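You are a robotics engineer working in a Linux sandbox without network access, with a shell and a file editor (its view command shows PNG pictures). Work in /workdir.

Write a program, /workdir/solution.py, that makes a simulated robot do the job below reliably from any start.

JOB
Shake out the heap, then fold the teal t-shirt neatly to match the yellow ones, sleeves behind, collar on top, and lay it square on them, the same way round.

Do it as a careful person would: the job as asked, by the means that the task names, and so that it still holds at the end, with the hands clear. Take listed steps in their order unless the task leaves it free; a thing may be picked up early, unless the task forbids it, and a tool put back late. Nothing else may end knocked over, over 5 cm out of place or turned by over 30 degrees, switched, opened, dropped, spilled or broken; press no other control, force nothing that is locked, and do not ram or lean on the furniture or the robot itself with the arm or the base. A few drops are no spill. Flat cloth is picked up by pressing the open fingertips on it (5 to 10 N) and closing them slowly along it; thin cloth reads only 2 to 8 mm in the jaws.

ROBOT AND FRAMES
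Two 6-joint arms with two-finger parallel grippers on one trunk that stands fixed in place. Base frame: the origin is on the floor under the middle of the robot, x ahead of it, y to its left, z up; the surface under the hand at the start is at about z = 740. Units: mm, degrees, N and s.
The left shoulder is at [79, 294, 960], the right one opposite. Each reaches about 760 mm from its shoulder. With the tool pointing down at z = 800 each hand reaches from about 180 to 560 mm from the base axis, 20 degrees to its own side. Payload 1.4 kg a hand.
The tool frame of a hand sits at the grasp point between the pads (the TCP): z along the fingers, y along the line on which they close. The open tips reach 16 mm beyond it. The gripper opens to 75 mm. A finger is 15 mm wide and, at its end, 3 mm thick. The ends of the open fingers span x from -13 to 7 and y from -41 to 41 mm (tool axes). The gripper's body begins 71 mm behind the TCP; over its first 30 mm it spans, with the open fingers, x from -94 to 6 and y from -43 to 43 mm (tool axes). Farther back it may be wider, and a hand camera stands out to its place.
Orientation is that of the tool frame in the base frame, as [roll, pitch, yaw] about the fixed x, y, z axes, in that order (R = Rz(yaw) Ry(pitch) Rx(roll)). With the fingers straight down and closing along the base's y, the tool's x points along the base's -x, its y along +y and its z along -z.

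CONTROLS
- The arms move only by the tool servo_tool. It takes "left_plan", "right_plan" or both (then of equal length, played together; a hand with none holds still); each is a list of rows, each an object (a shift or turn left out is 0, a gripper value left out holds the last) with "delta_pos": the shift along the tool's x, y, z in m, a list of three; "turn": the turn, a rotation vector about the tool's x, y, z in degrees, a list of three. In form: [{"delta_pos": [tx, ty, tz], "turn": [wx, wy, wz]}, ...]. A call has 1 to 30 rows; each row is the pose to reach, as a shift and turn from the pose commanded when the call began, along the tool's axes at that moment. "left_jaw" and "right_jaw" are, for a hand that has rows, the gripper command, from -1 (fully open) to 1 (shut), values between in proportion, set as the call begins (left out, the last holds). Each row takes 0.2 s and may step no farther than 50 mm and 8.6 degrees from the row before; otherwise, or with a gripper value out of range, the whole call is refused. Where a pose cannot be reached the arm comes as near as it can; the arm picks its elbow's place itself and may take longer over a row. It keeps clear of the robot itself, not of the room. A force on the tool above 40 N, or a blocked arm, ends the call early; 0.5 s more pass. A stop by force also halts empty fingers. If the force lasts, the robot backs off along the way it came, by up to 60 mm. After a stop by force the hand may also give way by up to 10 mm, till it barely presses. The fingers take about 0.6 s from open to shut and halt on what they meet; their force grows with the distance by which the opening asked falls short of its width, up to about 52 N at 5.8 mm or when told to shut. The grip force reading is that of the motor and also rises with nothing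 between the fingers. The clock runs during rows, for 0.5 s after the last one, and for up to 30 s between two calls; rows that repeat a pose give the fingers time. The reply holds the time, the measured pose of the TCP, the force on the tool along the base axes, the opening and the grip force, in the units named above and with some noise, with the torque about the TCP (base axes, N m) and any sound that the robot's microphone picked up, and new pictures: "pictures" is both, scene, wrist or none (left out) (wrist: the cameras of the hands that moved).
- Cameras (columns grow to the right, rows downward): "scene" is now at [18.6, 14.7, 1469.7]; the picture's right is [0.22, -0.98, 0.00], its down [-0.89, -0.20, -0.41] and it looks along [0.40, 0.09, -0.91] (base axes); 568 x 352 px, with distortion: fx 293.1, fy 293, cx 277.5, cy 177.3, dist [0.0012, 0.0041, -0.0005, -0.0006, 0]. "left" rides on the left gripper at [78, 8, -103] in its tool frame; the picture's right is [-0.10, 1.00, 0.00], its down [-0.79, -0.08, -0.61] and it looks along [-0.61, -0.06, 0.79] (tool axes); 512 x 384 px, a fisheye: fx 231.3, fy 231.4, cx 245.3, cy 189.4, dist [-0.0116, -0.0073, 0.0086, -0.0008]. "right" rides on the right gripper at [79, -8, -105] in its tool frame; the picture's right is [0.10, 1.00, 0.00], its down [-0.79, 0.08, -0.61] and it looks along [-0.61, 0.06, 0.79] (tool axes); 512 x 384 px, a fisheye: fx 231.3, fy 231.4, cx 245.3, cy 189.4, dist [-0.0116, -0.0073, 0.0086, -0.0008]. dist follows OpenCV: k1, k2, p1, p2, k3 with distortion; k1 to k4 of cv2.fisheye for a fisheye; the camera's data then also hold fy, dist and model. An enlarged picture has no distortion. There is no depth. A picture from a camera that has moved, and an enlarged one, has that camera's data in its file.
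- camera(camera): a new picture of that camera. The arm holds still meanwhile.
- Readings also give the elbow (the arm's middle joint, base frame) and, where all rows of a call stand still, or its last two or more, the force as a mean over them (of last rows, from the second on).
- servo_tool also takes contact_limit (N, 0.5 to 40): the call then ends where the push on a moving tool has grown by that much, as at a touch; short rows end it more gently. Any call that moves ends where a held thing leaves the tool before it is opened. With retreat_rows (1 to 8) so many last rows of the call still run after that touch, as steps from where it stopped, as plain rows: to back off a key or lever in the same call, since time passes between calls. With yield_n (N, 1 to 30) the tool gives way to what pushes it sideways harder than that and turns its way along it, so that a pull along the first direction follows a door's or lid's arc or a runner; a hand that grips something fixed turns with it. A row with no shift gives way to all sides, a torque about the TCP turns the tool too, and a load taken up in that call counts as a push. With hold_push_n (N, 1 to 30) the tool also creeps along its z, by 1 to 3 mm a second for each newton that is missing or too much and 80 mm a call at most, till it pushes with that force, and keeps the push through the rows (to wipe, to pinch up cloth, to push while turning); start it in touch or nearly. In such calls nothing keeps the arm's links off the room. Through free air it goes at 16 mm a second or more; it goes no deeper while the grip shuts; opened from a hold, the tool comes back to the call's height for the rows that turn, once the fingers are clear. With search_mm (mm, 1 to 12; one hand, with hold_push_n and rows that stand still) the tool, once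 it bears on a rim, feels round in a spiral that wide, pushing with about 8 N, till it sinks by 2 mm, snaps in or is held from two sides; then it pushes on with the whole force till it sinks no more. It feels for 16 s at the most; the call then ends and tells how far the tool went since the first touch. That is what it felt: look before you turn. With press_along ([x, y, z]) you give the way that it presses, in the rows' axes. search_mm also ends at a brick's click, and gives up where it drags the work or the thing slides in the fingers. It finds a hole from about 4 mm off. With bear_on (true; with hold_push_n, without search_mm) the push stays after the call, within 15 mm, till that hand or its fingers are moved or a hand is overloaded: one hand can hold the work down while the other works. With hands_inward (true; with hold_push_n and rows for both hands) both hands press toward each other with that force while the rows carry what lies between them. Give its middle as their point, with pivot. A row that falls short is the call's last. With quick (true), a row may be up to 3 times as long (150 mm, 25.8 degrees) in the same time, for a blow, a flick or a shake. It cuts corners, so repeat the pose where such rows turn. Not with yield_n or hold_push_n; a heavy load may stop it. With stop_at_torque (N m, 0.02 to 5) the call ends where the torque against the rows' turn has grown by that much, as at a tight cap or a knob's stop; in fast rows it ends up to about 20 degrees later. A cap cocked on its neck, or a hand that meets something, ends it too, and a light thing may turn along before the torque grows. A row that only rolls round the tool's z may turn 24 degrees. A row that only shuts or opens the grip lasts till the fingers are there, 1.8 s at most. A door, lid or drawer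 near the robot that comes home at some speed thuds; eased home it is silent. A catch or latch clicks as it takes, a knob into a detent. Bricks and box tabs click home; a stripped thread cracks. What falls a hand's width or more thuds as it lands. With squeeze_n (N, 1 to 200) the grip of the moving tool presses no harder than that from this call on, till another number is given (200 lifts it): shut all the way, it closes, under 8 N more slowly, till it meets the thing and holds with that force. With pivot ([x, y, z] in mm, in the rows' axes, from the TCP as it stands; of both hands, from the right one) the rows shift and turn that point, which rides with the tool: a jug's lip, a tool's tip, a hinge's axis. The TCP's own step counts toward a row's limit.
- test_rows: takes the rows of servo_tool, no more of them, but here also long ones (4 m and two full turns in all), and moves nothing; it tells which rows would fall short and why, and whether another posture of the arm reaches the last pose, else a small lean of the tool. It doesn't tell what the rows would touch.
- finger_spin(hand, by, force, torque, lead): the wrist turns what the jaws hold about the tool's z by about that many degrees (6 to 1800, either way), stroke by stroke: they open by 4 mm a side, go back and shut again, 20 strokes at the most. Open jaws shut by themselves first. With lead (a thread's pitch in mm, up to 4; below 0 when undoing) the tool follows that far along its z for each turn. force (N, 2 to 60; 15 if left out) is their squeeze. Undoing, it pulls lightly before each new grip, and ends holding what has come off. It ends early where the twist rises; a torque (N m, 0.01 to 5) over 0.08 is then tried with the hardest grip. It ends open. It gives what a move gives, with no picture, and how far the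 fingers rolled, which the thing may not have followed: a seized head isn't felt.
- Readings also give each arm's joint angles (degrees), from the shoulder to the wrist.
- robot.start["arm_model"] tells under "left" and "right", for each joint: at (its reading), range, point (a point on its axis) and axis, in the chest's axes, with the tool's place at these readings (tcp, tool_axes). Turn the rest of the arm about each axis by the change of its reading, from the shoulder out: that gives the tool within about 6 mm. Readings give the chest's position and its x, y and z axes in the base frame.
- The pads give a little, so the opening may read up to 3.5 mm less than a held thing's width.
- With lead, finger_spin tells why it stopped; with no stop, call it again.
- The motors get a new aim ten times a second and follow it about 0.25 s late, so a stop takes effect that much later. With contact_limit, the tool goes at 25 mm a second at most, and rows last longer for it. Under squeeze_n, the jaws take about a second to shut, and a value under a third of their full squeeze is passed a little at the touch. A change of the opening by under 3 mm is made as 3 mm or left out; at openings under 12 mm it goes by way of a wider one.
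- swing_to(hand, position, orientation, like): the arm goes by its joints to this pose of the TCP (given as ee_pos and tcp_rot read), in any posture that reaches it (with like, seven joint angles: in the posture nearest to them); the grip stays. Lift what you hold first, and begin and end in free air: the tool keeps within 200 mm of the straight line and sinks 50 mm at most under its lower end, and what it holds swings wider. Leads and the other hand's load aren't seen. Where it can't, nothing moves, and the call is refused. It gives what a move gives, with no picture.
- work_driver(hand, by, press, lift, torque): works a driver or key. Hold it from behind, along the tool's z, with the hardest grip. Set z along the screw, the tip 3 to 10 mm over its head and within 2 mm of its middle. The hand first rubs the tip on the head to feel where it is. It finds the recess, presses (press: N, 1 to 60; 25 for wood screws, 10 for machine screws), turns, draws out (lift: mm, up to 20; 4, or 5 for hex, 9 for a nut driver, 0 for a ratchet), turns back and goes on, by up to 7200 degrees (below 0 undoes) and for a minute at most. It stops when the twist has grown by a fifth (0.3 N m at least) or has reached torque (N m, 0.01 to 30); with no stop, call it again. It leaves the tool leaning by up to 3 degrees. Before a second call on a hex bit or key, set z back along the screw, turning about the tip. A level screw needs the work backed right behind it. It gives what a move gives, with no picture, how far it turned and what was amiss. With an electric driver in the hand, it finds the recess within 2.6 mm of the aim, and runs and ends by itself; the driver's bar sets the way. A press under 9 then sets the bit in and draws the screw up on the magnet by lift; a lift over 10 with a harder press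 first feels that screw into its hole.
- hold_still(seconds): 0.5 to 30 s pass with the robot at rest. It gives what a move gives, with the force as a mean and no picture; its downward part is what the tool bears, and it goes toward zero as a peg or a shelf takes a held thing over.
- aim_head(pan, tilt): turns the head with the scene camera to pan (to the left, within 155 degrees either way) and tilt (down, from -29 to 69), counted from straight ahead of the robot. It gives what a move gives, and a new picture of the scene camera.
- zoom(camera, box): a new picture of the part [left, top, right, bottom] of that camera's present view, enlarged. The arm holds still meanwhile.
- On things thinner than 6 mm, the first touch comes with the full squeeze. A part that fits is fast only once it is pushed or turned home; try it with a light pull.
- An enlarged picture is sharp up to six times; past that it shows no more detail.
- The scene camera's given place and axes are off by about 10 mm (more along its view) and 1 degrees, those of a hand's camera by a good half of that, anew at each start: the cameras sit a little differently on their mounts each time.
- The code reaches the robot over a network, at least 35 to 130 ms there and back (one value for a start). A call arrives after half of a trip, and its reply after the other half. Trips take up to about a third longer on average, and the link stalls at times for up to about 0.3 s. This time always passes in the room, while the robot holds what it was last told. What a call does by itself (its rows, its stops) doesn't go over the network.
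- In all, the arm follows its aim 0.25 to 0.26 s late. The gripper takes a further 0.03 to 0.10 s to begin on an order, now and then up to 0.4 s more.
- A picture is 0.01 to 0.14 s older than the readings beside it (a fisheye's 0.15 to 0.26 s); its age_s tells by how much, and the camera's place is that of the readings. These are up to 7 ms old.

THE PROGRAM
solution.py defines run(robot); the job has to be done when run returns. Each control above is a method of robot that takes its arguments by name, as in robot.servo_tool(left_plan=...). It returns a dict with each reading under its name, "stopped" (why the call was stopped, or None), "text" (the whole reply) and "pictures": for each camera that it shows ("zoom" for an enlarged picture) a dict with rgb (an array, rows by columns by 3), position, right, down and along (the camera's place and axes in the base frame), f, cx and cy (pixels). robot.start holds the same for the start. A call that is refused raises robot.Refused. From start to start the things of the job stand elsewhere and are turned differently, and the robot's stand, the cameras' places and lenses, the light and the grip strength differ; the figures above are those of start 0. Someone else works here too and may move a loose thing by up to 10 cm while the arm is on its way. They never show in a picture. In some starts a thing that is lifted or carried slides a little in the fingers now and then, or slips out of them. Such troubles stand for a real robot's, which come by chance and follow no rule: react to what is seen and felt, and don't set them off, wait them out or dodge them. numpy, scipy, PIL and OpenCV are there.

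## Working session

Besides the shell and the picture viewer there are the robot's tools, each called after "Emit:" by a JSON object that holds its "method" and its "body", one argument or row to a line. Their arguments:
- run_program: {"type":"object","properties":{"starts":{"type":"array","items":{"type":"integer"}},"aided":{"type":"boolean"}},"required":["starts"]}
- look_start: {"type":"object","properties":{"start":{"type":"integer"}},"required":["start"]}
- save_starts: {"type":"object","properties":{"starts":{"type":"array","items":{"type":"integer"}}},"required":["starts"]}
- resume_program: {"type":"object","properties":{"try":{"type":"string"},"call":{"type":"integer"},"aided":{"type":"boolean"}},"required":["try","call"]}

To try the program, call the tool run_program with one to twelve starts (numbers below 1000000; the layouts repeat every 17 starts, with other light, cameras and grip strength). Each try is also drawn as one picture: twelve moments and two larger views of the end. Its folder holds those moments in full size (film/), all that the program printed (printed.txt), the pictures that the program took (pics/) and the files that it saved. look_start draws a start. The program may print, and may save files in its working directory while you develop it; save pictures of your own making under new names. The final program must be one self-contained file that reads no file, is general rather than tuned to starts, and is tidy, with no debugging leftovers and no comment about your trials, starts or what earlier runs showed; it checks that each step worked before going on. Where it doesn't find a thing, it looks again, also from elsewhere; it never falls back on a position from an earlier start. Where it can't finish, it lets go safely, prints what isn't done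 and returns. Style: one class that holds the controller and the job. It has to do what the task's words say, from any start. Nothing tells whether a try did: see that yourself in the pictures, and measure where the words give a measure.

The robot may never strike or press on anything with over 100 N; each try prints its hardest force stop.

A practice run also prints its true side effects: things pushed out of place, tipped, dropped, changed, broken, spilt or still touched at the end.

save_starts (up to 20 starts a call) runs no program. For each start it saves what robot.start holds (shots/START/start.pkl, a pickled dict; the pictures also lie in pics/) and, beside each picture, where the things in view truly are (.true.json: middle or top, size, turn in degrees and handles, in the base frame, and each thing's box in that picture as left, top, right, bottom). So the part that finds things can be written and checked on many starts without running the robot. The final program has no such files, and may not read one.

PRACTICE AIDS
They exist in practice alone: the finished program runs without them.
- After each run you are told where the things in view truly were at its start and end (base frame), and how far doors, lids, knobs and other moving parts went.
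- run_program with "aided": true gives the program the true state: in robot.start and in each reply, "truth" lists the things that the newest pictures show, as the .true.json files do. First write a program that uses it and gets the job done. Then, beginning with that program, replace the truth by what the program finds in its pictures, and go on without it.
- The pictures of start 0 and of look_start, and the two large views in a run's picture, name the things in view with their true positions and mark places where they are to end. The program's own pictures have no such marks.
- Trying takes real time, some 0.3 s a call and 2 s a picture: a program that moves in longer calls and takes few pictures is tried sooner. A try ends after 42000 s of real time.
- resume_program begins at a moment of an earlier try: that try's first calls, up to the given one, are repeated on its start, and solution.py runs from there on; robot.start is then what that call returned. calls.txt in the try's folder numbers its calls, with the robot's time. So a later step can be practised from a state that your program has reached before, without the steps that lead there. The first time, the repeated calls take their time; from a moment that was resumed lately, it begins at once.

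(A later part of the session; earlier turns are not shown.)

```bash
cd /workdir/f; cat d_cloth.py
```

```text
    # ------------------------------------------------------------------ handling cloth

    def take_aim(self, hand, goal, seen):
        """From just above a goal: that goal as the arm will read it, with the fingertips level.

        seen is the hand's error as its camera shows it, or None; the joints' offsets are learnt from it.
        """
        (tip, rot), model = goal, error_model(hand, *self.measured(hand))
        if seen is None:
            seen = model @ self.offsets[hand]
        else:
            trust = 1 / np.array([3, 3, 3, 0.7, 0.7, 0.7])
            rows = np.vstack([model * trust[:, None], np.diag(1 / JOINT_PLAY)])
            self.offsets[hand] = np.linalg.lstsq(rows, np.r_[seen * trust, np.zeros(6)], rcond=None)[0]
        slope = Rotation.from_rotvec(seen[3:], degrees=True).apply(self.measured(hand)[1][:, 1])[2]
        turn = np.cross(rot[:, 1], UP) * np.clip(rot[2, 1] - slope, -0.07, 0.07)
        level = Rotation.from_rotvec(turn).as_matrix() @ rot
        return tip - seen[:3], level if posture(hand, tip, level[None])[0][0] > 1 else rot

    def pinch(self, aims, opening):
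        """Press the open fingertips on the cloth and close them along it; a hand that misses tries again."""
        for attempt in range(3):
            for rise in (10.0, 2.0):
                routes = {hand: [(tip + rise * UP + (self.command[hand][0] - self.measured(hand)[0]) * [1, 1, 0], rot)]
                          for hand, (tip, rot) in aims.items()}
                self.move(routes, step=25, opening=opening)
            for hand, (tip, rot) in aims.items():
                shift, turn = self.give(hand, 9 + 3 * attempt)
                lag = np.clip(self.measured(hand)[0][2] - tip[2] - 2, 0, 20)
                routes[hand] = [(self.command[hand][0] - lag * UP + shift, turn @ rot)]
            self.move(routes, step=10)
            self.holding.update(aims)
            self.jaws(aims, 0)
            sunk = {hand: max(tip[2] - self.measured(hand)[0][2], 0) for hand, (tip, _) in aims.items()}
            self.move({hand: [(tip + 2 * UP, rot)] for hand, (tip, rot) in aims.items()}, step=25)
            aims = {hand: (tip - sunk[hand] * UP, rot) for hand, (tip, rot) in aims.items() if not self.holds(hand)}
            if not aims:
                return
            opening += 8
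            self.move({hand: [(tip + 25 * UP, rot)] for hand, (tip, rot) in aims.items()}, opening=opening)
        raise RuntimeError("the fingers closed on nothing")

    def pick_up(self, poses, opening, folded=False):
        """Follow a plan's approach and pinch the cloth where it ends; returns the rest of the plan.

        The rounded rim of folded cloth doesn't tell where the hands are.
        """
        self.lifts += 1
        self.move({hand: route[:3] for hand, route in poses.items()}, opening=opening, rest=2, pictures="both")
        self.head = mounted(self.reply["pictures"]["scene"], self.mounts["scene"])
        if area_of(largest(teal(sample(self.head, at(MAP, CLOTH))) & self.bare)) > 2500:
            raise RuntimeError("the t-shirt was moved while the hands were on their way")
        flat = not folded and self.stack is None
        self.pinch({hand: self.take_aim(hand, route[3], self.locate(hand) if flat else None)
                    for hand, route in poses.items()}, opening)
        self.stack = None
        return part(poses, 4, None)

    def check_hold(self):
        if not all(self.holds(hand) for hand in self.holding):
            raise RuntimeError("the cloth slipped out of the fingers")

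    def carry(self, poses):
        self.move({hand: self.as_read(hand, route) for hand, route in poses.items()}, step=30)
        self.check_hold()

    def shake(self, stroke):
        held, drops = {hand: self.command[hand] for hand in self.holding}, (stroke, 0) * 3 + (0,)
        self.play({hand: [(tip - drop * UP, rot) for drop in drops] for hand, (tip, rot) in held.items()}, quick=True)
        self.check_hold()

    def put_down(self, poses):
        """Lead the cloth along a plan, let go of it and follow the plan's retreat."""
        self.carry(part(poses, 0, -3))
        self.jaws(poses, 35)
        self.holding.clear()
        self.let_go_at = np.mean([self.command[hand][0][:2] for hand in poses], axis=0)
        self.move({hand: self.as_read(hand, route[-3:-2]) + route[-2:] for hand, route in poses.items()})
        self.park()

    @staticmethod
    def lay_path(end, course, top):
        """The places and heights through which a grip lays cloth of about this length out behind itself."""
        shares = ((1, 1.03), (0.9, 0.88), (0.62, 0.62), (0.35, 0.37), (0.12, 0.14))
        return [(end - back * top * unit(course), up * top) for back, up in shares] + [(end, 9.0)]

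    # ------------------------------------------------------------------ shaking out

    def misplaced(self, points):
        """How far points of the cloth would lie off the table, under the base plate or on the pile."""
        depth, side = np.moveaxis(points @ self.table_axes, -1, 0)
        on_pile = (PILE_HALF + 15 - np.abs(to_own(self.pile, points))).min(-1)
        off = [self.table_near + 20 - depth, depth - self.table_far + 20, self.table_right + 35 - side]
        return np.max([*off, 195 - points[..., 0], points[..., 1] - self.home[1] - 150, on_pile], axis=0).clip(0)

    def choose_lay(self, offsets, drape, straight):
        """Where hanging cloth is best laid out: the place where the grips' middle ends, and the course to it.

        drape is the cloth's outline as it hangs (across, down), and offsets are the grips' places across.
        """
        top = drape[:, 1].max() + 12
        ends = MAP[80:390:12, 140:640:16].reshape(-1, 2)
        options = []
        for course in straight + np.arange(-30, 31, 10.0):
            points = ends[:, None] + (drape[:, ::-1] * [-1, 1]) @ axes_of(course).T
            cost = 6 * self.misplaced(points).mean(1) + 0.1 * length_of(points.mean(1) - [410, 20])
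            for hand, offset in offsets.items():
                for height in (0, top):
                    tips = ends + axes_of(course) @ [-height, offset]
                    reach = np.interp(height, [250, 420, 540, 570], [640, 570, 440, 380])
                    beyond = [length_of(tips - SHOULDER[hand][:2]) - reach, 5 * (215 - tips[:, 0]),
                              250 - length_of(tips - SHOULDER[OTHER[hand]][:2]),
                              tips @ self.table_axes[:, 0] - self.table_far + 45]
                    cost += 3 * np.max(beyond, axis=0).clip(0) + (height == 0) * self.misplaced(tips)
            options.append((cost.min() + ((course - straight) / 10) ** 2, ends[cost.argmin()], course))
        return min(options, key=lambda option: option[0])[1:]

    def spread(self, drape, sense=1):
        """Lay the hanging cloth out on the free part of the table.

        One hand goes to its other side; two go away from the robot (sense 1) or toward it (-1).
        """
        tips = {hand: self.command[hand][0] + self.error(hand, *self.command[hand]) for hand in sorted(self.holding)}
        middle, first, both = np.mean(list(tips.values()), axis=0), min(tips), len(tips) > 1
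        half, straight = length_of(tips[first] - middle), 90 * (1 - sense if both else -SIDE[first])
        end, course = self.choose_lay({hand: sense * SIDE[hand] * half for hand in tips}, drape * [sense, 1], straight)
        turn = (course - straight) * both
        path = [(place, turn, height) for place, height in self.lay_path(end, course, drape[:, 1].max() + 12)]
        path.insert(0, ((middle[:2] + path[0][0]) / 2, turn / 2, path[0][2]))
        self.lay_loosely(path, half)

    def lay_out(self):
        """Spread the cloth that hangs from one hand, or lower it in a heap while the pile is in the way."""
        if self.pile_away():
            self.lay_loosely([(self.pile[:2] - [50, 280], 0, height) for height in (540, 350, 150, 60)], 0)
        else:
            self.spread(CONE)

    def lay_loosely(self, path, half_span):
        tracks = {hand: self.loose_track(path, SIDE[hand] * half_span) for hand in sorted(self.holding)}
        self.put_down(self.plan({hand: self.retreat(hand, track) for hand, track in tracks.items()}, apart=75)[0])

    @staticmethod
    def loose_track(path, offset):
        """A grip's track, so far to the left of a path of (middle, turn, height), with its orientation left free."""
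        return [way(at(middle + offset * unit(turn + 90), height), turn + 90, tilt_play=35, roll_play=35)
                for middle, turn, height in path]

    def ground(self, seen):
        """Where cloth lies that the head sees in line with a place on the table: there, or nearer on the pile."""
        nearer = seen + (self.head["eye"][:2] - seen) * PILE_HEIGHT / (self.head["eye"][2] - TABLE)
        return at(nearer, PILE_HEIGHT) if outside(PILE, to_own(self.pile, [nearer])) < 8 else at(seen, 0)

    def plan_lift(self, grips, drape, span=0.0):
        """Plan to pinch the cloth at these places and to let it hang in front of the robot, the grips so far apart."""
        first, top = np.mean(list(grips.values()), axis=0), drape[:, 1].max() + 12
        across = grips["left"] - grips["right"] if span else np.zeros(2)
        turn = wrap(heading(across) - 90) if span else 0
        hanging = np.array([400.0, 90.0 * np.mean([SIDE[hand] for hand in grips])])
        path = [(first + (hanging - first) * s, turn * (1 - s), height)
                for s, height in ((0, 90), (0.2, 0.5 * top), (0.6, 0.8 * top), (1, top))]
        tracks = {}
        for hand, grip in grips.items():
            tracks[hand] = self.approach(hand, [way(self.ground(grip), turn + 90, 40 if span else None, roll_play=1),
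                                                *self.loose_track(path[:2], SIDE[hand] * length_of(across) / 2),
                                                *self.loose_track(path[2:], SIDE[hand] * span / 2)])
        return self.plan(tracks, apart=75)

    def lift_and_shake(self, poses):
        self.carry(self.pick_up(poses, 32))
        self.shake(80)

    def let_go(self):
        """Open the jaws and take the hands aside; cloth that is held in the air is first laid out by one hand."""
        aloft = [hand for hand in sorted(self.holding) if self.holds(hand) and self.command[hand][0][2] > TABLE + 70]
        others, self.holding = [hand for hand in HANDS if hand not in aloft[:1]], set(aloft[:1])
        self.jaws(others, 45)
        self.park(hands=others)
        if aloft:
            self.lay_out()

    def print_faces_robot(self):
        """Whether the head sees the print on the t-shirt that hangs between the hands."""
        left, right = (self.command[hand][0] for hand in HANDS)
        self.face((left + right)[:2] * 0.75)
        sheet = np.linspace(left, right, 150) - np.arange(0, left[2] - TABLE, 2.0)[:, None, None] * UP
        rgb = sample(self.enlarge(sheet.reshape(-1, 3)), sheet)
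        cloth = ndimage.binary_closing(teal(rgb), iterations=14)
        return largest(yellow(rgb) & cloth).sum() > 100

    @staticmethod
    def corners_of(cells):
        """Places to pinch just inside the cloth's two ends, and at its corner that lies farthest from their line."""
        points = MAP[cells & (MAP[..., 0] > 195)]
        hull = cv2.convexHull(points.astype(np.float32))[:, 0]
        spans = length_of(hull[:, None] - hull)
        first, second = hull[list(np.unravel_index(spans.argmax(), spans.shape))]
        third = hull[np.abs((hull - first) @ unit(heading(second - first) + 90)).argmax()]
        return [points[length_of(points - tip) < 36].mean(0) for tip in (first, second, third)]

    def draw_out(self, corners):
        """Hang the cloth from a corner other than the last, and lay it out at length; a sleeve or the hem trails."""
        options = []
        for corner in corners:
            for hand in HANDS:
                poses, cost = self.plan_lift({hand: corner}, CONE)
                options.append((cost + 60 * (length_of(corner - self.let_go_at) < 90) + 40 * (hand == "right"), poses))
        self.lift_and_shake(min(options, key=lambda option: option[0])[1])
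        self.lay_out()

    def stretch_out(self, ends):
        """Hang the cloth taut from both ends, which leaves it with a single fold."""
        grips = dict(zip(HANDS, sorted(ends, key=lambda end: -end[1])))
        span = min(length_of(ends[0] - ends[1]) + 80, 490)
        drape = along_outline(np.array([[-span / 2 - 20, 0], [span / 2 + 20, 0], [140, 320], [-140, 320]]), 80)
        self.lift_and_shake(self.plan_lift(grips, drape, span)[0])
        self.spread(drape, -1)

    def corner_gap(self, pose, grip):
        """How far the cloth's visible outline is from the pattern's near a point of the pattern."""
        outline = along_outline(PATTERN, 10)
        near = to_base(pose, outline[length_of(outline - grip) < 65])
        gaps = np.minimum(np.abs(read_map(self.rim_distance, near)), 35)
        return (gaps * (1 - read_map(self.hidden.astype(float), near))).mean()

    def on_cloth(self, places):
        """The nearest places at which both fingertips come down on the cloth."""
        inner = MAP[(self.rim_distance < -16) & (MAP[..., 0] > 205)]
        return np.array([inner[length_of(inner - place).argmin()] for place in places])

    def change_hands(self, drape, span):
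        """Turn the hanging shirt about: lay its held edge down end on, and take each corner with the other hand."""
        top, end = drape[:, 1].max() + 12, np.array([400.0, -25.0])
        path = [(end + [0, left], turn, share * top)
                for left, turn, share in ((35, 45, 1), (85, 90, 0.9), (135, 90, 0.73), (160, 90, 0.55))]
        self.lay_loosely(path + [(place, 90, height) for place, height in self.lay_path(end, -90, 160)], span / 2)
        self.see_cloth()
        grips = self.on_cloth(end + np.outer([span / 2, -span / 2], unit(0)))
        self.lift_and_shake(self.plan_lift(dict(zip(HANDS, grips)), drape, span)[0])

    def open_out(self, pose, face_up):
        """Hang the shirt from its shoulders or its hem and lay it face up, collar ahead; False if neither lies free."""
        options = []
        for corner, sense in ((SHOULDER_GRIP, 1), (HEM_GRIP, -1)):
            pair = corner * [[1, 1], [1, -1]]
            places = self.on_cloth(to_base(pose, pair))
            gap = max(*(self.corner_gap(pose, point) for point in pair), *length_of(places - to_base(pose, pair)) / 1.5)
            drape = (along_outline(PATTERN, 60) - corner * [1, 0])[:, ::-1] * [1, -sense]
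            span = length_of(places[0] - places[1]) + 10
            for swapped, (left, right) in enumerate((places, places[::-1])):
                if gap < (22 if face_up else 16) and left[1] > right[1] - 60:
                    poses, cost = self.plan_lift({"left": left, "right": right}, drape, span)
                    if cost < 200:
                        options.append((cost + 8 * gap + 200 * swapped * face_up, poses, drape, span, sense))
        if options:
            _, poses, drape, span, sense = min(options, key=lambda option: option[0])
            self.lift_and_shake(poses)
            if self.print_faces_robot() != (sense == 1):
                self.change_hands(drape, span)
            self.spread(drape, sense)
        return bool(options)

    def lies_open(self, pose):
        limits = ((HEM_GRIP, 14), (WAIST_GRIP - [50, 0], 9))
        return all(self.corner_gap(pose, grip * [1, side]) < limit for grip, limit in limits for side in (1, -1))

    def clear_pile(self):
        """Take a shirt that has to be folded anew off the pile, and the pile out of the way."""
        if self.stack is not None:
            self.return_pile()
            middle = MAP[self.see_cloth(spot=self.pile[:2])[1]].mean(0)
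            self.draw_out(middle + np.array([[65, 50], [65, -50]]) @ axes_of(self.pile[2]).T)
        elif self.pile_away():
            cells = self.see_cloth()[1]
            if area_of(outside(PILE, to_own(self.pile, MAP[cells])) < -10) > 1000:
                self.draw_out(self.corners_of(cells))
        self.return_pile()

    def shake_out(self):
        """Shake the shirt out till it lies open and face up within reach; returns the plan for halving it."""
        self.clear_pile()
        openings, stretched = 0, False
        while self.lifts < MOST_LIFTS:
            rgb, cells, rim = self.see_cloth()
            share = area_of(cells) / AREA
            if share > (0.46 if stretched else 0.66):
                found = self.find_print(rgb, cells)
                pose = self.fit_shirt(rim, *(found or [self.match_outline()]))[0]
                if found and share > 0.82 and self.lies_open(pose):
                    poses, cost = self.plan_halving(pose)
                    if cost < 160:
                        return poses
                if openings < 4 and self.open_out(pose, bool(found)):
                    openings, stretched = openings + 1, False
                    continue
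            *ends, side_corner = self.corners_of(cells)
            corners = [side_corner] if stretched else ends
            openings, stretched = 0, not stretched and length_of(ends[0] - ends[1]) > 350
            (self.stretch_out if stretched else self.draw_out)(corners)
            self.return_pile()
        raise RuntimeError("the t-shirt would not lie open")
```

```bash
cd /workdir/f; cat e_pile.py g_job.py
```

```text
    # ------------------------------------------------------------------ the pile

    def fit_pile(self, rgb, cells, hidden):
        """The middle of the top yellow shirt and the heading of its collar, and the share of its outline that fits."""
        rim, seen = rim_of(cells, hidden), MAP[cells][::40]
        arcs = [96, 0] - np.arange(48, 78, 2.0)[:, None, None] * unit(np.linspace(-55, 55, 23))

        def misfit(pose, scale):
            beyond = np.maximum(outside(PILE, to_own(pose, seen)) - 10, 0)
            return np.r_[np.arctan(outside(PILE, to_own(pose, rim)) / scale), beyond / 20]

        def collar(pose):
            shade = np.median(read_map(np.log(rgb[..., 0] + 5.0), arcs @ axes_of(pose[2]).T + pose[:2]), axis=1)
            return ((shade[:-6] + shade[6:]) / 2 - shade[3:-3]).max()

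        fits = []
        for angle in range(-180, 180, 45) if self.pile is None else self.pile[2] + np.array([-35, 0, 35]):
            pose = np.r_[seen.mean(0) + 10 * unit(angle), angle]
            for scale in (15.0, 4.0):
                fit = least_squares(misfit, pose, args=(scale,), max_nfev=15)
                pose = fit.x
            fits.append((fit.cost / (len(rim) + 1) - 3 * collar(pose), pose[0], pose[1], wrap(pose[2])))
        pose = np.array(min(fits)[1:])
        return pose, (np.abs(outside(PILE, to_own(pose, rim))) < 6).sum() * 3 * CELL / 700

    def see_pile(self, spot):
        """Find the bare pile, which is expected near a spot."""
        for _ in range(2):
            spot = MAP[self.search("yellow pile", self.pile_cells, PILE_HEIGHT - 4, spot)].mean(0)
            self.park(spot)
            self.face(spot)
            rgb, hidden = self.top_view(spot - 190, spot + 190, PILE_HEIGHT - 4)
            cells = self.pile_cells(rgb)
            pile, share = self.fit_pile(rgb, cells, hidden | teal(rgb)) if cells.any() else (None, 0)
            if share > 0.4:
                self.pile = pile
                return
        raise RuntimeError("the yellow pile was not seen clearly")

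    def see_stack(self, expected):
        """Find the pile by the outline of the t-shirt that lies on it."""
        self.park(expected[:2])
        rim = self.see_cloth(STACK_HEIGHT, expected[:2])[2]

        def misfit(pile, scale):
            gaps = outside(self.stack, to_own(pile, rim))
            return np.r_[np.arctan(gaps / scale), np.maximum(gaps - 10, 0) / 15, (pile - expected) / [25, 25, 10]]

        self.pile = expected
        for scale in (20.0, 5.0):
            self.pile = least_squares(misfit, self.pile, args=(scale,)).x

    def pile_away(self):
        return length_of(self.pile[:2] - self.home[:2]) > 45 or abs(wrap(self.pile[2] - self.home[2])) > 25

    def pile_strayed(self):
        """Whether the head's last picture shows yellow cloth well off the pile's known place."""
        seen = MAP[self.pile_cells(sample(self.head, at(MAP, PILE_HEIGHT - 15)))]
        return area_of(outside(PILE, to_own(self.pile, seen)) > 35) > 1500

    def slide_pile(self, goal):
        """Slide the bare pile with the left hand's open fingertips pressed lightly on its middle."""
        change = np.r_[goal[:2] - self.pile[:2], 1.15 * wrap(goal[2] - self.pile[2])]
        change[:2] += 22 * unit(heading(change)) + [9, 0]  # the soft arm trails its command
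        stages = np.linspace(self.pile, self.pile + change, 2 + int(length_of(change[:2]) / 70))
        track = [way(at(pile[:2] - 5 * unit(pile[2]), PILE_HEIGHT + 1), pile[2], None, 0, 15, 1) for pile in stages]
        poses = self.plan_visit({"left": track})[0]["left"]
        self.move({"left": poses[:3]}, opening=75, pictures="scene")
        self.head = mounted(self.reply["pictures"]["scene"], self.mounts["scene"])
        if self.pile_strayed():
            raise RuntimeError("the pile was moved while the hand was on its way")
        self.move({"left": poses[3:4]}, step=12)
        shift, turn = self.give("left", 7)
        shift -= np.clip(self.measured("left")[0][2] - poses[3][0][2], 0, 10) * UP
        pressed = [(tip + shift, turn @ rot) for tip, rot in poses[3:-3]]
        self.move({"left": pressed[:1]}, step=6)
        self.move({"left": pressed[1:]}, step=22)
        tip = self.measured("left")[0]
        self.move({"left": [(tip + 5 * UP, poses[-4][1]), (tip + 60 * UP, poses[-3][1])]})
        self.park(goal[:2])
        self.see_pile(goal[:2])

    def undone(self, pile):
        return amiss(pile, self.home) + 3 * cramped(pile)

    def pushes_home(self, pile):
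        """For each bend, the pushes from the right, the near and the far side that get the pile nearest home."""
        side, bend = (grid.ravel() for grid in np.meshgrid([90, 0, 180], np.linspace(-1, 1, 31) * MOST_BEND))
        way_home = self.home[:2] + cramped(self.home) * unit(self.home[2]) - pile[..., :2]
        wished = wrap(heading(way_home) - pile[..., 2] - side - bend * length_of(way_home) / 2)
        slant = np.clip(wished, -MOST_SLANT, MOST_SLANT)
        length = np.maximum(length_of(way_home) * np.cos(np.radians(wished - slant)), 8)
        return np.stack(np.broadcast_arrays(side, slant, length, length * bend), -1)

    def effort(self, pile, push):
        """The risk in a push, weighed as mm left undone."""
        side, slant, length, turn = np.moveaxis(push, -1, 0)
        start, end = pile[..., :2] - 155 * unit(pile[..., 2] + side), pushed(pile, push)
        awkward = np.max([length_of(start - SHOULDER["left"][:2]) - 485, 240 - start[..., 0], 2 * cramped(end),
                          (start[..., 1] - 330) * (side == 0),
                          end[..., :2] @ self.table_axes[:, 0] + 160 - self.table_far], axis=0)
        return 3 + 3 * (side != 90) + 0.02 * length + 0.3 * turn**2 / length + (slant / 5) ** 2 + awkward / 2

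    def best_push(self, pile):
        """The first of the one or two pushes that leave the least undone, and how much that is with their effort."""
        grid = np.meshgrid([90, 0, 180], 0, np.arange(20, 400, 15), np.linspace(-1, 1, 13) * MOST_BEND)
        first = np.vstack([np.stack([*grid[:3], grid[2] * grid[3]], -1).reshape(-1, 4), self.pushes_home(pile)])
        between = pushed(pile, first)[:, None]
        second = self.pushes_home(between)
        after_one, after_two = (np.hypot(self.undone(end), 10) for end in (between, pushed(between, second)))
        cost = np.minimum(after_one, after_two + self.effort(between, second)).min(1) + self.effort(pile, first)
        return first[cost.argmin()], cost.min()

    def plan_push(self, push):
        """Plan a push with both fingertips of the left hand low on the pile's side, or a short one with shut jaws."""
        side, slant, length, turn = push
        depth, plans = PILE_HALF[int(side == 90)] + 10, []
        offset = np.clip(-depth * np.tan(np.radians(slant)) - 8000 * np.radians(turn) / length, -50, 50)
        stages = [(0, 32, 10), (0, 6, 10), *((share, 0, 10) for share in np.linspace(0, 1, 2 + int(length / 35))[1:])]
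        for facing, tilt, roll, opening in ((180, -15, 0, 75), (0, 45, 0, 75), (-90, 0, 40, 0))[:2 + (length < 135)]:
            track = []
            for share, back, height in (*stages, (1, 30, 22)):
                pile = pushed(self.pile, push * [1, 1, share * (1 + 8 / length * (not opening)), share])
                tip = at(pile[:2] + axes_of(pile[2] + side) @ [-depth - back, offset], height + 4 * (tilt > 0))
                yaw = pile[2] + side + facing
                track.append(way(tip, yaw, 3, tilt, 8, 4, 360) if opening else way(tip, yaw, 15, 0, 20, 6, roll=roll))
            poses, cost = self.plan_visit({"left": track})
            plans.append((cost + 40 * (not opening), poses["left"], opening))
        return min(plans, key=lambda plan: plan[0])

    def push_pile(self, push):
        """Push the pile by its side, below the t-shirt that lies on it; a long push ends early, for a new look."""
        if push[2] > 200:
            push = push * [1, 1, 0.6, 0.6]
        cost, poses, opening = self.plan_push(push)
        if cost > 250:
            raise RuntimeError("the left hand cannot get at the pile's side")
        self.move({"left": self.as_read("left", poses[:3])}, opening=opening)
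        for pose in poses[3:-3]:
            self.glide(pose)
        self.move({"left": poses[-3:-2]})
        self.see_stack(pushed(self.pile, push))

    def fetch_pile(self, shirt):
        """Slide the pile next to the halved shirt, where both hands reach it."""
        untouched = self.pile is self.home
        self.see_pile(self.pile[:2])
        if untouched:
            self.home = self.pile
        stage = np.array([445, shirt[1] + 390, 7])
        for _ in range(3):
            if length_of(self.pile[:2] - stage[:2]) > 28 or abs(self.pile[2] - stage[2]) > 8:
                self.slide_pile(stage)
        self.park()

    def return_pile(self):
        for near in (22, 22, 22, 25, 28, 32, 36, 40):
            if self.undone(self.pile) < near or self.stack is None and amiss(self.pile, self.home) < near:
                break
            if self.stack is None:
                self.see_pile(self.pile[:2])
                self.slide_pile(self.home)
                continue
            push, left = self.best_push(self.pile)
            if left > self.undone(self.pile):
                break
            self.push_pile(push)
        self.park()

    # ------------------------------------------------------------------ folding

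    def plan_halving(self, pose):
        """Plan to lift the open shirt along its waist and to lay it down with the lower half underneath."""
        edge = (self.table_right + 120 - 375 * self.table_axes[0, 1]) / self.table_axes[1, 1]
        goal = np.array([375, max(-130, edge - 90), 55, 0, 0])
        first, end = to_base(pose, WAIST_GRIP * [1, 0]), to_base(goal, WAIST_GRIP * [1, 0])
        lay, turn = self.lay_path(end, goal[2] + 180, 250), wrap(pose[2] - goal[2])
        path = [(first, turn, height) for height in (70, 170, 280)]
        path += [(first + (lay[0][0] - first) * s, turn * (1 - s), 260) for s in (1 / 3, 2 / 3)]
        path += [(place, 0, height) for place, height in lay]
        tracks = {}
        for hand in HANDS:
            tracks[hand] = [way(at(to_base(pose, WAIST_GRIP * [1, SIDE[hand]]), 0), pose[2] + 90, 6, roll_play=1)]
            for place, turn, height in path:
                across = goal[2] + turn + 90
                tip = at(place + SIDE[hand] * (WAIST_GRIP[1] + 3) * unit(across), height)
                tracks[hand].append(way(tip, across, 12, roll_play=40 if height > 20 else 12))
        return self.plan_visit(tracks)

    def halve(self, poses):
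        poses = self.pick_up(poses, 30)
        self.carry(part(poses, 0, 3))
        self.shake(40)
        self.put_down(part(poses, 3, None))

    def see_halved(self):
        """The shirt's pose and its crease, if it lies halved with its chest on top; else None."""
        rgb, cells, rim = self.see_cloth(2 * CLOTH)
        found = self.find_print(rgb, cells)
        if found is None or not 0.4 < area_of(cells) / AREA < 0.62:
            return None
        pose, gaps, crease = self.fit_shirt(rim, *found, halved=True)
        return (pose, crease) if np.abs(crease - MIDDLE[0]).max() < 20 and gaps.max() < 45 else None

    def plan_laying(self, pose, crease):
        """Plan to lift the halved shirt along its left crease and to lay it to and fro on the pile."""
        ends = {"right": crease[1] + 20, "left": FAR_GRIP}
        middle, pile = np.mean(list(ends.values())), self.pile
        first, ahead = to_base(pose, (middle, SIDE_CREASE)), middle - (crease.mean() + SHOULDER_LINE) / 2
        lay = []
        for across, height, share in TO_AND_FRO:
            corner = pile[:2] + axes_of(pile[2]) @ [ahead + LEAD * share, -PILE_HALF[1]]
            place = corner + (across + PILE_HALF[1]) * unit(pile[2] + 90 + TWIST * share)
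            lay.append((place, pile[2] + TWIST * share + LAST_TWIST * (1 - share), PILE_HEIGHT + height))
        start, turn = lay[0][0], wrap(lay[0][1] - pose[2])
        path = [(first, pose[2], height) for height in (70, 180, 320)]
        path += [(first + (start - first) * s, pose[2] + turn * s, 380) for s in (1 / 3, 2 / 3)]
        tracks = {}
        for hand, first_tilt, tilt, play in (("right", 35, 28, 8), ("left", -12, -5, 12)):
            tracks[hand] = [way(at(to_base(pose, (ends[hand], SIDE_CREASE)), 1), pose[2], 8, first_tilt, 3, 1)]
            for place, angle, height in path + lay:
                tip = at(place + (ends[hand] - middle + STRETCH * SIDE[hand]) * unit(angle), height)
                tracks[hand].append(way(tip, angle, 12, tilt, play, 40 if height > PILE_HEIGHT + 30 else 20))
        return self.plan_visit(tracks)

    def lay_on_pile(self, pose, crease):
        """Lay the halved shirt on the pile so that both of its sides end underneath."""
        poses, cost = self.plan_laying(pose, crease)
        if cost > 250:
            raise RuntimeError("the hands cannot both reach the pile")
        poses = self.pick_up(poses, 60, folded=True)
        for start, stop in ((0, 6), (6, 9)):
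            self.carry(part(poses, start, stop))
            self.reply = self.robot.hold_still(seconds=1.5)  # the cloth comes to rest before each stroke
        self.put_down(part(poses, 9, None))

    def inspect(self):
        """Note what is amiss with the t-shirt on the pile."""
        if self.stack is not None:
            self.see_stack(self.pile)
        rgb, cells, rim = self.see_cloth(STACK_HEIGHT, self.pile[:2])
        outline = to_own(self.pile, rim)
        if (np.abs(outline) > PILE_HALF + 45).any():
            self.stack, self.faults = None, ["the t-shirt does not lie folded on the pile"]
            return
        least, low, high, most = np.percentile(outline, [0, 10, 90, 100], axis=0)
        found, collar, skew = self.find_print(rgb, cells), 0, 0
        if found and len(found[1][0]) == len(PRINT):
            collar, skew = to_own(self.pile, to_base(found[0], (SHOULDER_LINE, 0)))[1], wrap(found[0][2] - self.pile[2])
        moon = area_of(yellow(rgb) & ndimage.binary_erosion(cells, iterations=3))
        allowed = [22, 15]  # lengthwise, the collar's tips and the slanting view add to what sticks out
        checks = {
            "the t-shirt is off the pile's edges": np.abs([-least, -low, high, most] - PILE_HALF).max() > 25,
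            "the t-shirt is not the pile's size": np.abs(high - low - 2 * PILE_HALF).max() > 25,
            "a part of the t-shirt sticks out": (np.maximum(low - least, most - high) > allowed).any(),
            "the t-shirt's chest is not smooth": moon < 0.82 * MOON_AREA,
            "the collar is not square in the middle": abs(collar) > 22 or abs(skew) > 10,
            "the pile has shifted under the t-shirt": self.pile_strayed(),
        }
        self.stack, self.faults = outline[::2], [fault for fault, seen in checks.items() if seen]

    # ------------------------------------------------------------------ the job

    def get_ready(self):
        self.jaws(HANDS, 75)
        for hand in HANDS:
            self.calibrate_hand(hand)
        self.park()
        self.calibrate_head()
        self.find_table()
        self.see_pile(np.array([400.0, 400.0]))
        self.home = self.pile
        self.park()

    def fold_and_lay(self):
        """One go at the job, from however the t-shirt lies."""
        halved = self.see_halved()
        if halved is None:
            self.halve(self.shake_out())
            halved = self.see_halved()
        if halved is not None:
            self.fetch_pile(halved[0])
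            halved = self.see_halved()
        if halved is None:
            raise RuntimeError("the t-shirt does not lie evenly halved")
        self.lay_on_pile(*halved)

    def attempt(self, step, tries=1):
        """Whether a step works within so many tries; after each that fails the hands let go safely."""
        for _ in range(tries):
            try:
                step()
                return True
            except (RuntimeError, self.robot.Refused) as trouble:
                print("Trouble:", trouble)
            for _ in range(3):
                with suppress(RuntimeError, self.robot.Refused):
                    self.let_go()
                    break
        return False

    def job(self):
        if self.attempt(self.get_ready, 2):
            for _ in range(MOST_GOES):
                self.attempt(self.fold_and_lay)
                self.attempt(self.inspect, 2)
                if not self.faults or self.lifts + LIFTS_TO_REFOLD * (self.stack is not None) >= MOST_LIFTS:
                    break
                print("Not yet right:", "; ".join(self.faults))
            if not self.attempt(self.return_pile, 3) or self.pile_away():
                self.faults.append("the pile is not back in its place")
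        print("Not done: " + "; ".join(self.faults) if self.faults else "The t-shirt lies folded on the pile.")


def run(robot):
    ShirtFolder(robot).job()
```

```bash
cd /workdir/f; cat tail.py x22.py x25.py off.py; cat ../dev/lay.sh
```

```text
# ======================================================================= development only
import time, traceback
T0 = time.time()
np.set_printoptions(suppress=True, precision=1, linewidth=200, legacy='1.25')


def note(*a):
    with open('log.txt', 'a') as f:
        print(*a, file=f)


def ang(R):
    a = Rotation.from_matrix(R @ np.diag([-1, 1, -1.])).as_euler('ZYX', degrees=True)
    return '%d/%d/%d' % (round(a[0]), round(-a[1]), round(a[2]))


class Dev(ShirtFolder):
    count, tag, shaking = 0, 'look', True

    def save(self, tag, im):
        self.count += 1
        cv2.imwrite('top%02d_%s.jpg' % (self.count, tag), im)

    def log(self, tag, hands=()):
        o = '%s t=%.1f real=%.0f' % (tag, self.reply['time'], time.time() - T0)
        for h in hands:
            p, R = self.measured(h)
            o += ' | %s p=%s d=%s F=%s w=%.1f' % (h[0], np.round(p).astype(int), np.round(p - self.command[h][0]).astype(int),
                np.round(self.reply[h + '_ft_force']).astype(int), self.reply[h + '_width'])
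        note(o)

    def things(self, word):
        return [t for t in self.reply.get('truth', []) if word in t['name']]

    def snap(self, tag, rgb, pose=None, marks=()):
        im = np.ascontiguousarray(rgb[..., ::-1])
        px = lambda p: np.round(((np.asarray(p) - MAP[0, 0]) / CELL)[..., ::-1] * 8).astype(np.int32)
        if pose is not None:
            cv2.polylines(im, [px(to_base(pose, PATTERN))], True, (0, 0, 255), 1, cv2.LINE_AA, 3)
        for m in marks:
            cv2.circle(im, tuple(int(v) for v in px(m[:2])), 40, (0, 255, 255), 2, cv2.LINE_AA, 3)
        self.save(tag, np.ascontiguousarray(im[::-1, ::-1][50:450, 170:770]))

    def peek(self, tag):
        self.save(tag, self.robot.camera(camera='scene')['pictures']['scene']['rgb'][..., ::-1])

    def play(self, paths, opening=None, **options):
        try:
            super().play(paths, opening, **options)
        finally:
            if self.reply['stopped'] or 'out of reach' in self.reply['text']:
                note('SHORT', self.reply['stopped'], [l for l in self.reply['text'].splitlines() if 'reach' in l])
                self.log('   at', paths)

    def plan(self, tracks, apart=30):
        poses, cost = super().plan(tracks, apart)
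        if len(next(iter(tracks.values()))) > 4:
            note('  plan', round(cost), ' | '.join(h[0] + ' ' + ' '.join(ang(r) for p, r in poses[h][3:]) for h in poses))
        return poses, cost

    def see_cloth(self, height=2.0, spot=AHEAD):
        rgb, cells, rim = super().see_cloth(height, spot)
        self.seen, self.fitted = rgb, None
        self.looks = getattr(self, 'looks', 0) + 1
        cv2.imwrite('raw%02d_%d.png' % (self.looks, height), rgb[..., ::-1])
        note('SEE', self.looks, 'share %.2f' % (area_of(cells) / AREA), 't=%.0f real=%.0f' % (self.reply['time'], time.time() - T0),
             [(t['lies_open'], t['top_z'], np.int32(t['own_corners'])[:, :2].tolist()) for t in self.things('teal')])
        return rgb, cells, rim

    def fit_shirt(self, rim, pose, marks=None, halved=False):
        out = ShirtFolder.fit_shirt(rim, pose, marks, halved)
        self.fitted = out[0]
        note('  FIT', out[0], 'print' if marks else 'outline', 'gaps', np.abs(out[1]).mean().round(1), out[1].max().round(), out[2],
             [round(self.corner_gap(out[0], g * [1, s])) for g in (HEM_GRIP, WAIST_GRIP - [50, 0], SHOULDER_GRIP) for s in (1, -1)])
        return out

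    def take_aim(self, hand, goal, seen):
        out = super().take_aim(hand, goal, seen)
        note('  aim', hand[0], seen, 'q', self.offsets[hand], 'shift', goal[0] - out[0])
        return out

    def pick_up(self, poses, opening, folded=False):
        tag = traceback.extract_stack()[-2].name
        tag = traceback.extract_stack()[-3].name if tag == 'lift_and_shake' else tag
        note('OP', tag, {h: p[3][0] for h, p in poses.items()}, {h: ang(p[3][1]) for h, p in poses.items()})
        self.snap(tag, self.seen, self.fitted, [p[3][0] for p in poses.values()])
        out = super().pick_up(poses, opening, folded)
        self.log('  held', poses)
        return out

    def carry(self, poses):
        super().carry(poses)
        self.log('  carried', poses)

    def shake(self, stroke):
        if stroke > 60 or self.shaking:
            super().shake(stroke)

    def choose_lay(self, *a):
        out = super().choose_lay(*a)
        note('  lay', out)
        return out

    def print_faces_robot(self):
        out = super().print_faces_robot()
        note('  PRINT faces robot', out)
        self.save('hang%d' % out, self.head['rgb'][..., ::-1])
        return out

    def see_pile(self, spot):
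        super().see_pile(spot)
        note('PILE', self.pile, [(t['centre'][:2], t['yaw'] + 90) for t in self.things('yellow')])

    def slide_pile(self, goal):
        note('SLIDE to', goal)
        super().slide_pile(goal)

    def glide(self, goal):
        super().glide(goal)
        p, R = with_joints_turned('left', self.measured('left'), self.offsets['left'])
        note('   glide', np.round(p).astype(int), 'miss', (p - goal[0]).round(), Rotation.from_matrix(R @ goal[1].T).as_rotvec(degrees=True), 'F', np.round(self.reply['left_ft_force']))

    def plan_push(self, push):
        out = super().plan_push(push)
        note('  push', np.round(push), 'cost', round(out[0]), 'opening', out[2], ang(out[1][5][1]))
        return out

    def see_stack(self, expected):
        super().see_stack(expected)
        note('STACK', self.pile, 'expected', expected, 'home', self.home, [(t['centre'][:2], t['yaw'] + 90) for t in self.things('yellow')])
        self.from_head('home')

    def pile_picture(self, view, height):
        a, b = np.meshgrid(np.arange(165, -165, -0.8), np.arange(150, -150, -0.8), indexing='ij')
        return np.ascontiguousarray(sample(view, at(np.dstack([a, b]) @ axes_of(self.pile[2]).T + self.pile[:2], height))[..., ::-1])

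    def from_head(self, tag):
        pile = self.pile
        im = self.pile_picture(self.enlarge(at(pile[:2] + 220 * unit(np.arange(0, 360, 30)), 55)), 55)
        cv2.rectangle(im, (int(55.5 / .8), int(50.5 / .8)), (int(244.5 / .8), int(279.5 / .8)), (0, 0, 255), 1)
        self.save(tag, im)
        slabs = sorted(self.things('yellow'), key=lambda t: -t['centre'][2])
        if slabs:
            pile = np.r_[slabs[0]['centre'][:2], slabs[0]['yaw'] + 90]
        rel = lambda p: np.r_[to_own(pile, p[:2]), p[2] - 782].round().astype(int)
        for t in self.things('teal'):
            note(tag.upper(), 'centre', rel(t['centre']), 'top', t['top_z'] - 782, 'neck', rel(t['neck']), 'corners', *[rel(c)[:2] for c in t['own_corners']], 'open', t['lies_open'])

    def inspect(self):
        super().inspect()
        if self.stack is not None:
            note('JUDGE', self.faults, 'edges', np.percentile(self.stack, [10, 90], axis=0).T.round().tolist(), 'extremes', np.percentile(self.stack, [0, 100], axis=0).T.round().tolist(), 'pile', self.pile)
            self.from_head('laid')
            if not REDO:
                print('faults', self.faults)
                self.faults = []
        else:
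            note('JUDGE', self.faults)

    def let_go(self):
        note('LETGO')
        self.peek('trouble')
        super().let_go()

    def crumple(self, uv, spot, drift=(0, 0)):
        """Make a heap of the flat shirt."""
        rgb, cells, rim = self.see_cloth()
        pose = self.fit_shirt(rim, *self.find_print(rgb, cells))[0]
        grip = to_base(pose, uv)
        hand = 'left' if grip[1] > -50 else 'right'
        spot = np.array(spot, float)
        path = [(grip, 0, 100), ((grip + spot) / 2, 0, 300), (spot, 0, 400), (spot + drift, 0, 250), (spot - drift, 0, 150), (spot, 0, 70)]
        track = [way(at(grip, 0), 90, roll_play=1), *self.loose_track(path, 0)]
        self.put_down(self.pick_up(self.plan_visit({hand: track})[0], 32))
        self.let_go_at = np.zeros(2)
        self.lifts = 0


REDO = False


def run(robot):
    global MOST_LIFTS, MOST_GOES, REDO, LIFTS_TO_REFOLD
    MOST_LIFTS, MOST_GOES, REDO, LIFTS_TO_REFOLD = 12, 4, True, 7
    Dev(robot).job()


class Exp(Dev):
    raise_right = 0

    def plan_laying(self, pose, crease):
        poses, cost = super().plan_laying(pose, crease)
        tip, rot = poses['right'][3]
        poses['right'][3] = tip + self.raise_right * UP, rot
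        return poses, cost

    def on_pile(self, a, b, h):
        return at(self.pile[:2] + axes_of(self.pile[2]) @ [a, b], PILE_HEIGHT + h)

    def visit(self, points, yaw, opening):
        track = [way(self.on_pile(*p), self.pile[2] + yaw, 6, 0, 12, 2) for p in points]
        poses = self.plan_visit({'left': track})[0]['left']
        self.move({'left': self.as_read('left', poses[:3])}, opening=opening)
        return poses

    def done(self, poses, tag):
        self.move({'left': poses[-3:-2]})
        self.park()
        self.face(self.pile[:2])
        self.from_head(tag)

    def press(self, force):
        shift, turn = self.give('left', force)
        tip, rot = self.command['left']
        self.move({'left': [(tip + shift, turn @ rot)]}, step=8)
        self.log('  pressed', ['left'])

    def pat(self):
        spots = [(-92, -38), (-92, 38)]
        poses = self.visit([(a, b, h) for a, b in spots for h in (55, 8, 55)], 0, 75)
        for i, pose in enumerate(poses[3:-3]):
            self.glide(pose)
            if i % 3 == 1:
                self.press(6)
        self.done(poses, 'laidpat')

    def sweep(self):
        pts = [(a, b, h) for b in (-25, 25) for a, h in ((-35, 55), (-35, 20), (-70, 16), (-100, 15), (-135, 15), (-140, 55))]
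        poses = self.visit(pts, 0, 75)
        for pose in poses[3:-3]:
            self.glide(pose)
        self.done(poses, 'laidsweep')

    def widen(self):
        poses = self.visit([(a, b, h) for b in (-55, 10) for a, h in ((-55, 55), (-55, 6), (-90, 30), (-90, 55))], 90, 0)
        for i, pose in enumerate(poses[3:-3]):
            if i == 4:
                self.jaws(['left'], 0)
            self.glide(pose)
            if i % 4 == 1:
                self.press(2)
                for opening in (25, 50, 75):
                    tip, rot = self.command['left']
                    self.move({'left': [(tip - 13 * np.r_[unit(self.pile[2]), 0], rot)]}, opening=opening)
                    self.log('  widened', ['left'])
        self.done(poses, 'laidwiden')

    def return_pile(self):
        if self.stack is not None:
            for name in self.order:
                getattr(self, name)()


def run(robot):
    global MOST_LIFTS, MOST_GOES, STRETCH
    MOST_LIFTS, MOST_GOES, STRETCH = 3, 2, 9
    c = Exp(robot)
    k = [2069, 2052, 1032, 2043, 2060, 2057, 2040, 2053, 2070, 2058, 1021, 2059].index(start_id(robot))
    c.raise_right = 6 * (k % 2 == 0)
    c.order = [('pat', 'sweep'), ('sweep', 'widen'), ('widen', 'pat')][k % 3]
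    note('VARIANT', k, c.raise_right, c.order)
    c.job()
import pickle,glob
exec(open('/workdir/solution.py').read())
note=lambda *a:print(*a)
ROOMS={0:(5.5,708,-266),1:(6,690,-216),2:(-14,686,-202),3:(-13,664,-192),5:(-4,680,-184),7:(4,720,-176),9:(-6,732,-298),10:(-12.5,698,-184),12:(14.5,722,-288),13:(10,686,-278),15:(-4.5,722,-244),16:(-11.5,696,-246)}
HOMES={0:(441,492,33),1:(306,492,18),2:(455,437,-13),3:(530,452,2),4:(389,464,8),5:(433,500,-20),6:(439,417,-8),7:(379,601,6),8:(420,485,15),9:(499,355,-22),10:(529,467,-30),11:(408,465,-15),12:(307,538,46),13:(245,500,20),14:(429,460,35),15:(525,418,1),16:(566,278,9)}
def fake(s=0,cls=None):
    class Rb: start=pickle.load(open(f'/workdir/shots/0/start.pkl','rb'))
    c=(cls or ShirtFolder)(Rb())
    c.command={h:(c.resting_place(h),orient(0,15)) for h in HANDS}
    angle,far,right=ROOMS.get(s,(0,700,-200))
    c.table_axes=axes_of(angle); c.table_far=far; c.table_near=far-520; c.table_right=right
    c.pile=c.home=np.array(HOMES[s],float)
    return c
for d in runs/$1_start*; do awk -v D=$d '/OP lay_on_pile/{f=1;n=0;print D} f&&/aim r/{sub(/.*q /,"");printf "   q %s\n",$0} f&&/held/{print "  ",$0} f&&/carried/{n++; if(n==3) print "  ",$0} f&&/LETGO/{print "   LETGO";f=0} f&&/LAID/{print "   ",$0;f=0}' $d/log.txt; done | sed -e 's/t=[0-9.]* real=[0-9]*//' -e 's/F=\[[^]]*\]//g' -e 's/corners.*//' -e 's/pile \[.*//' | cut -c1-170
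```

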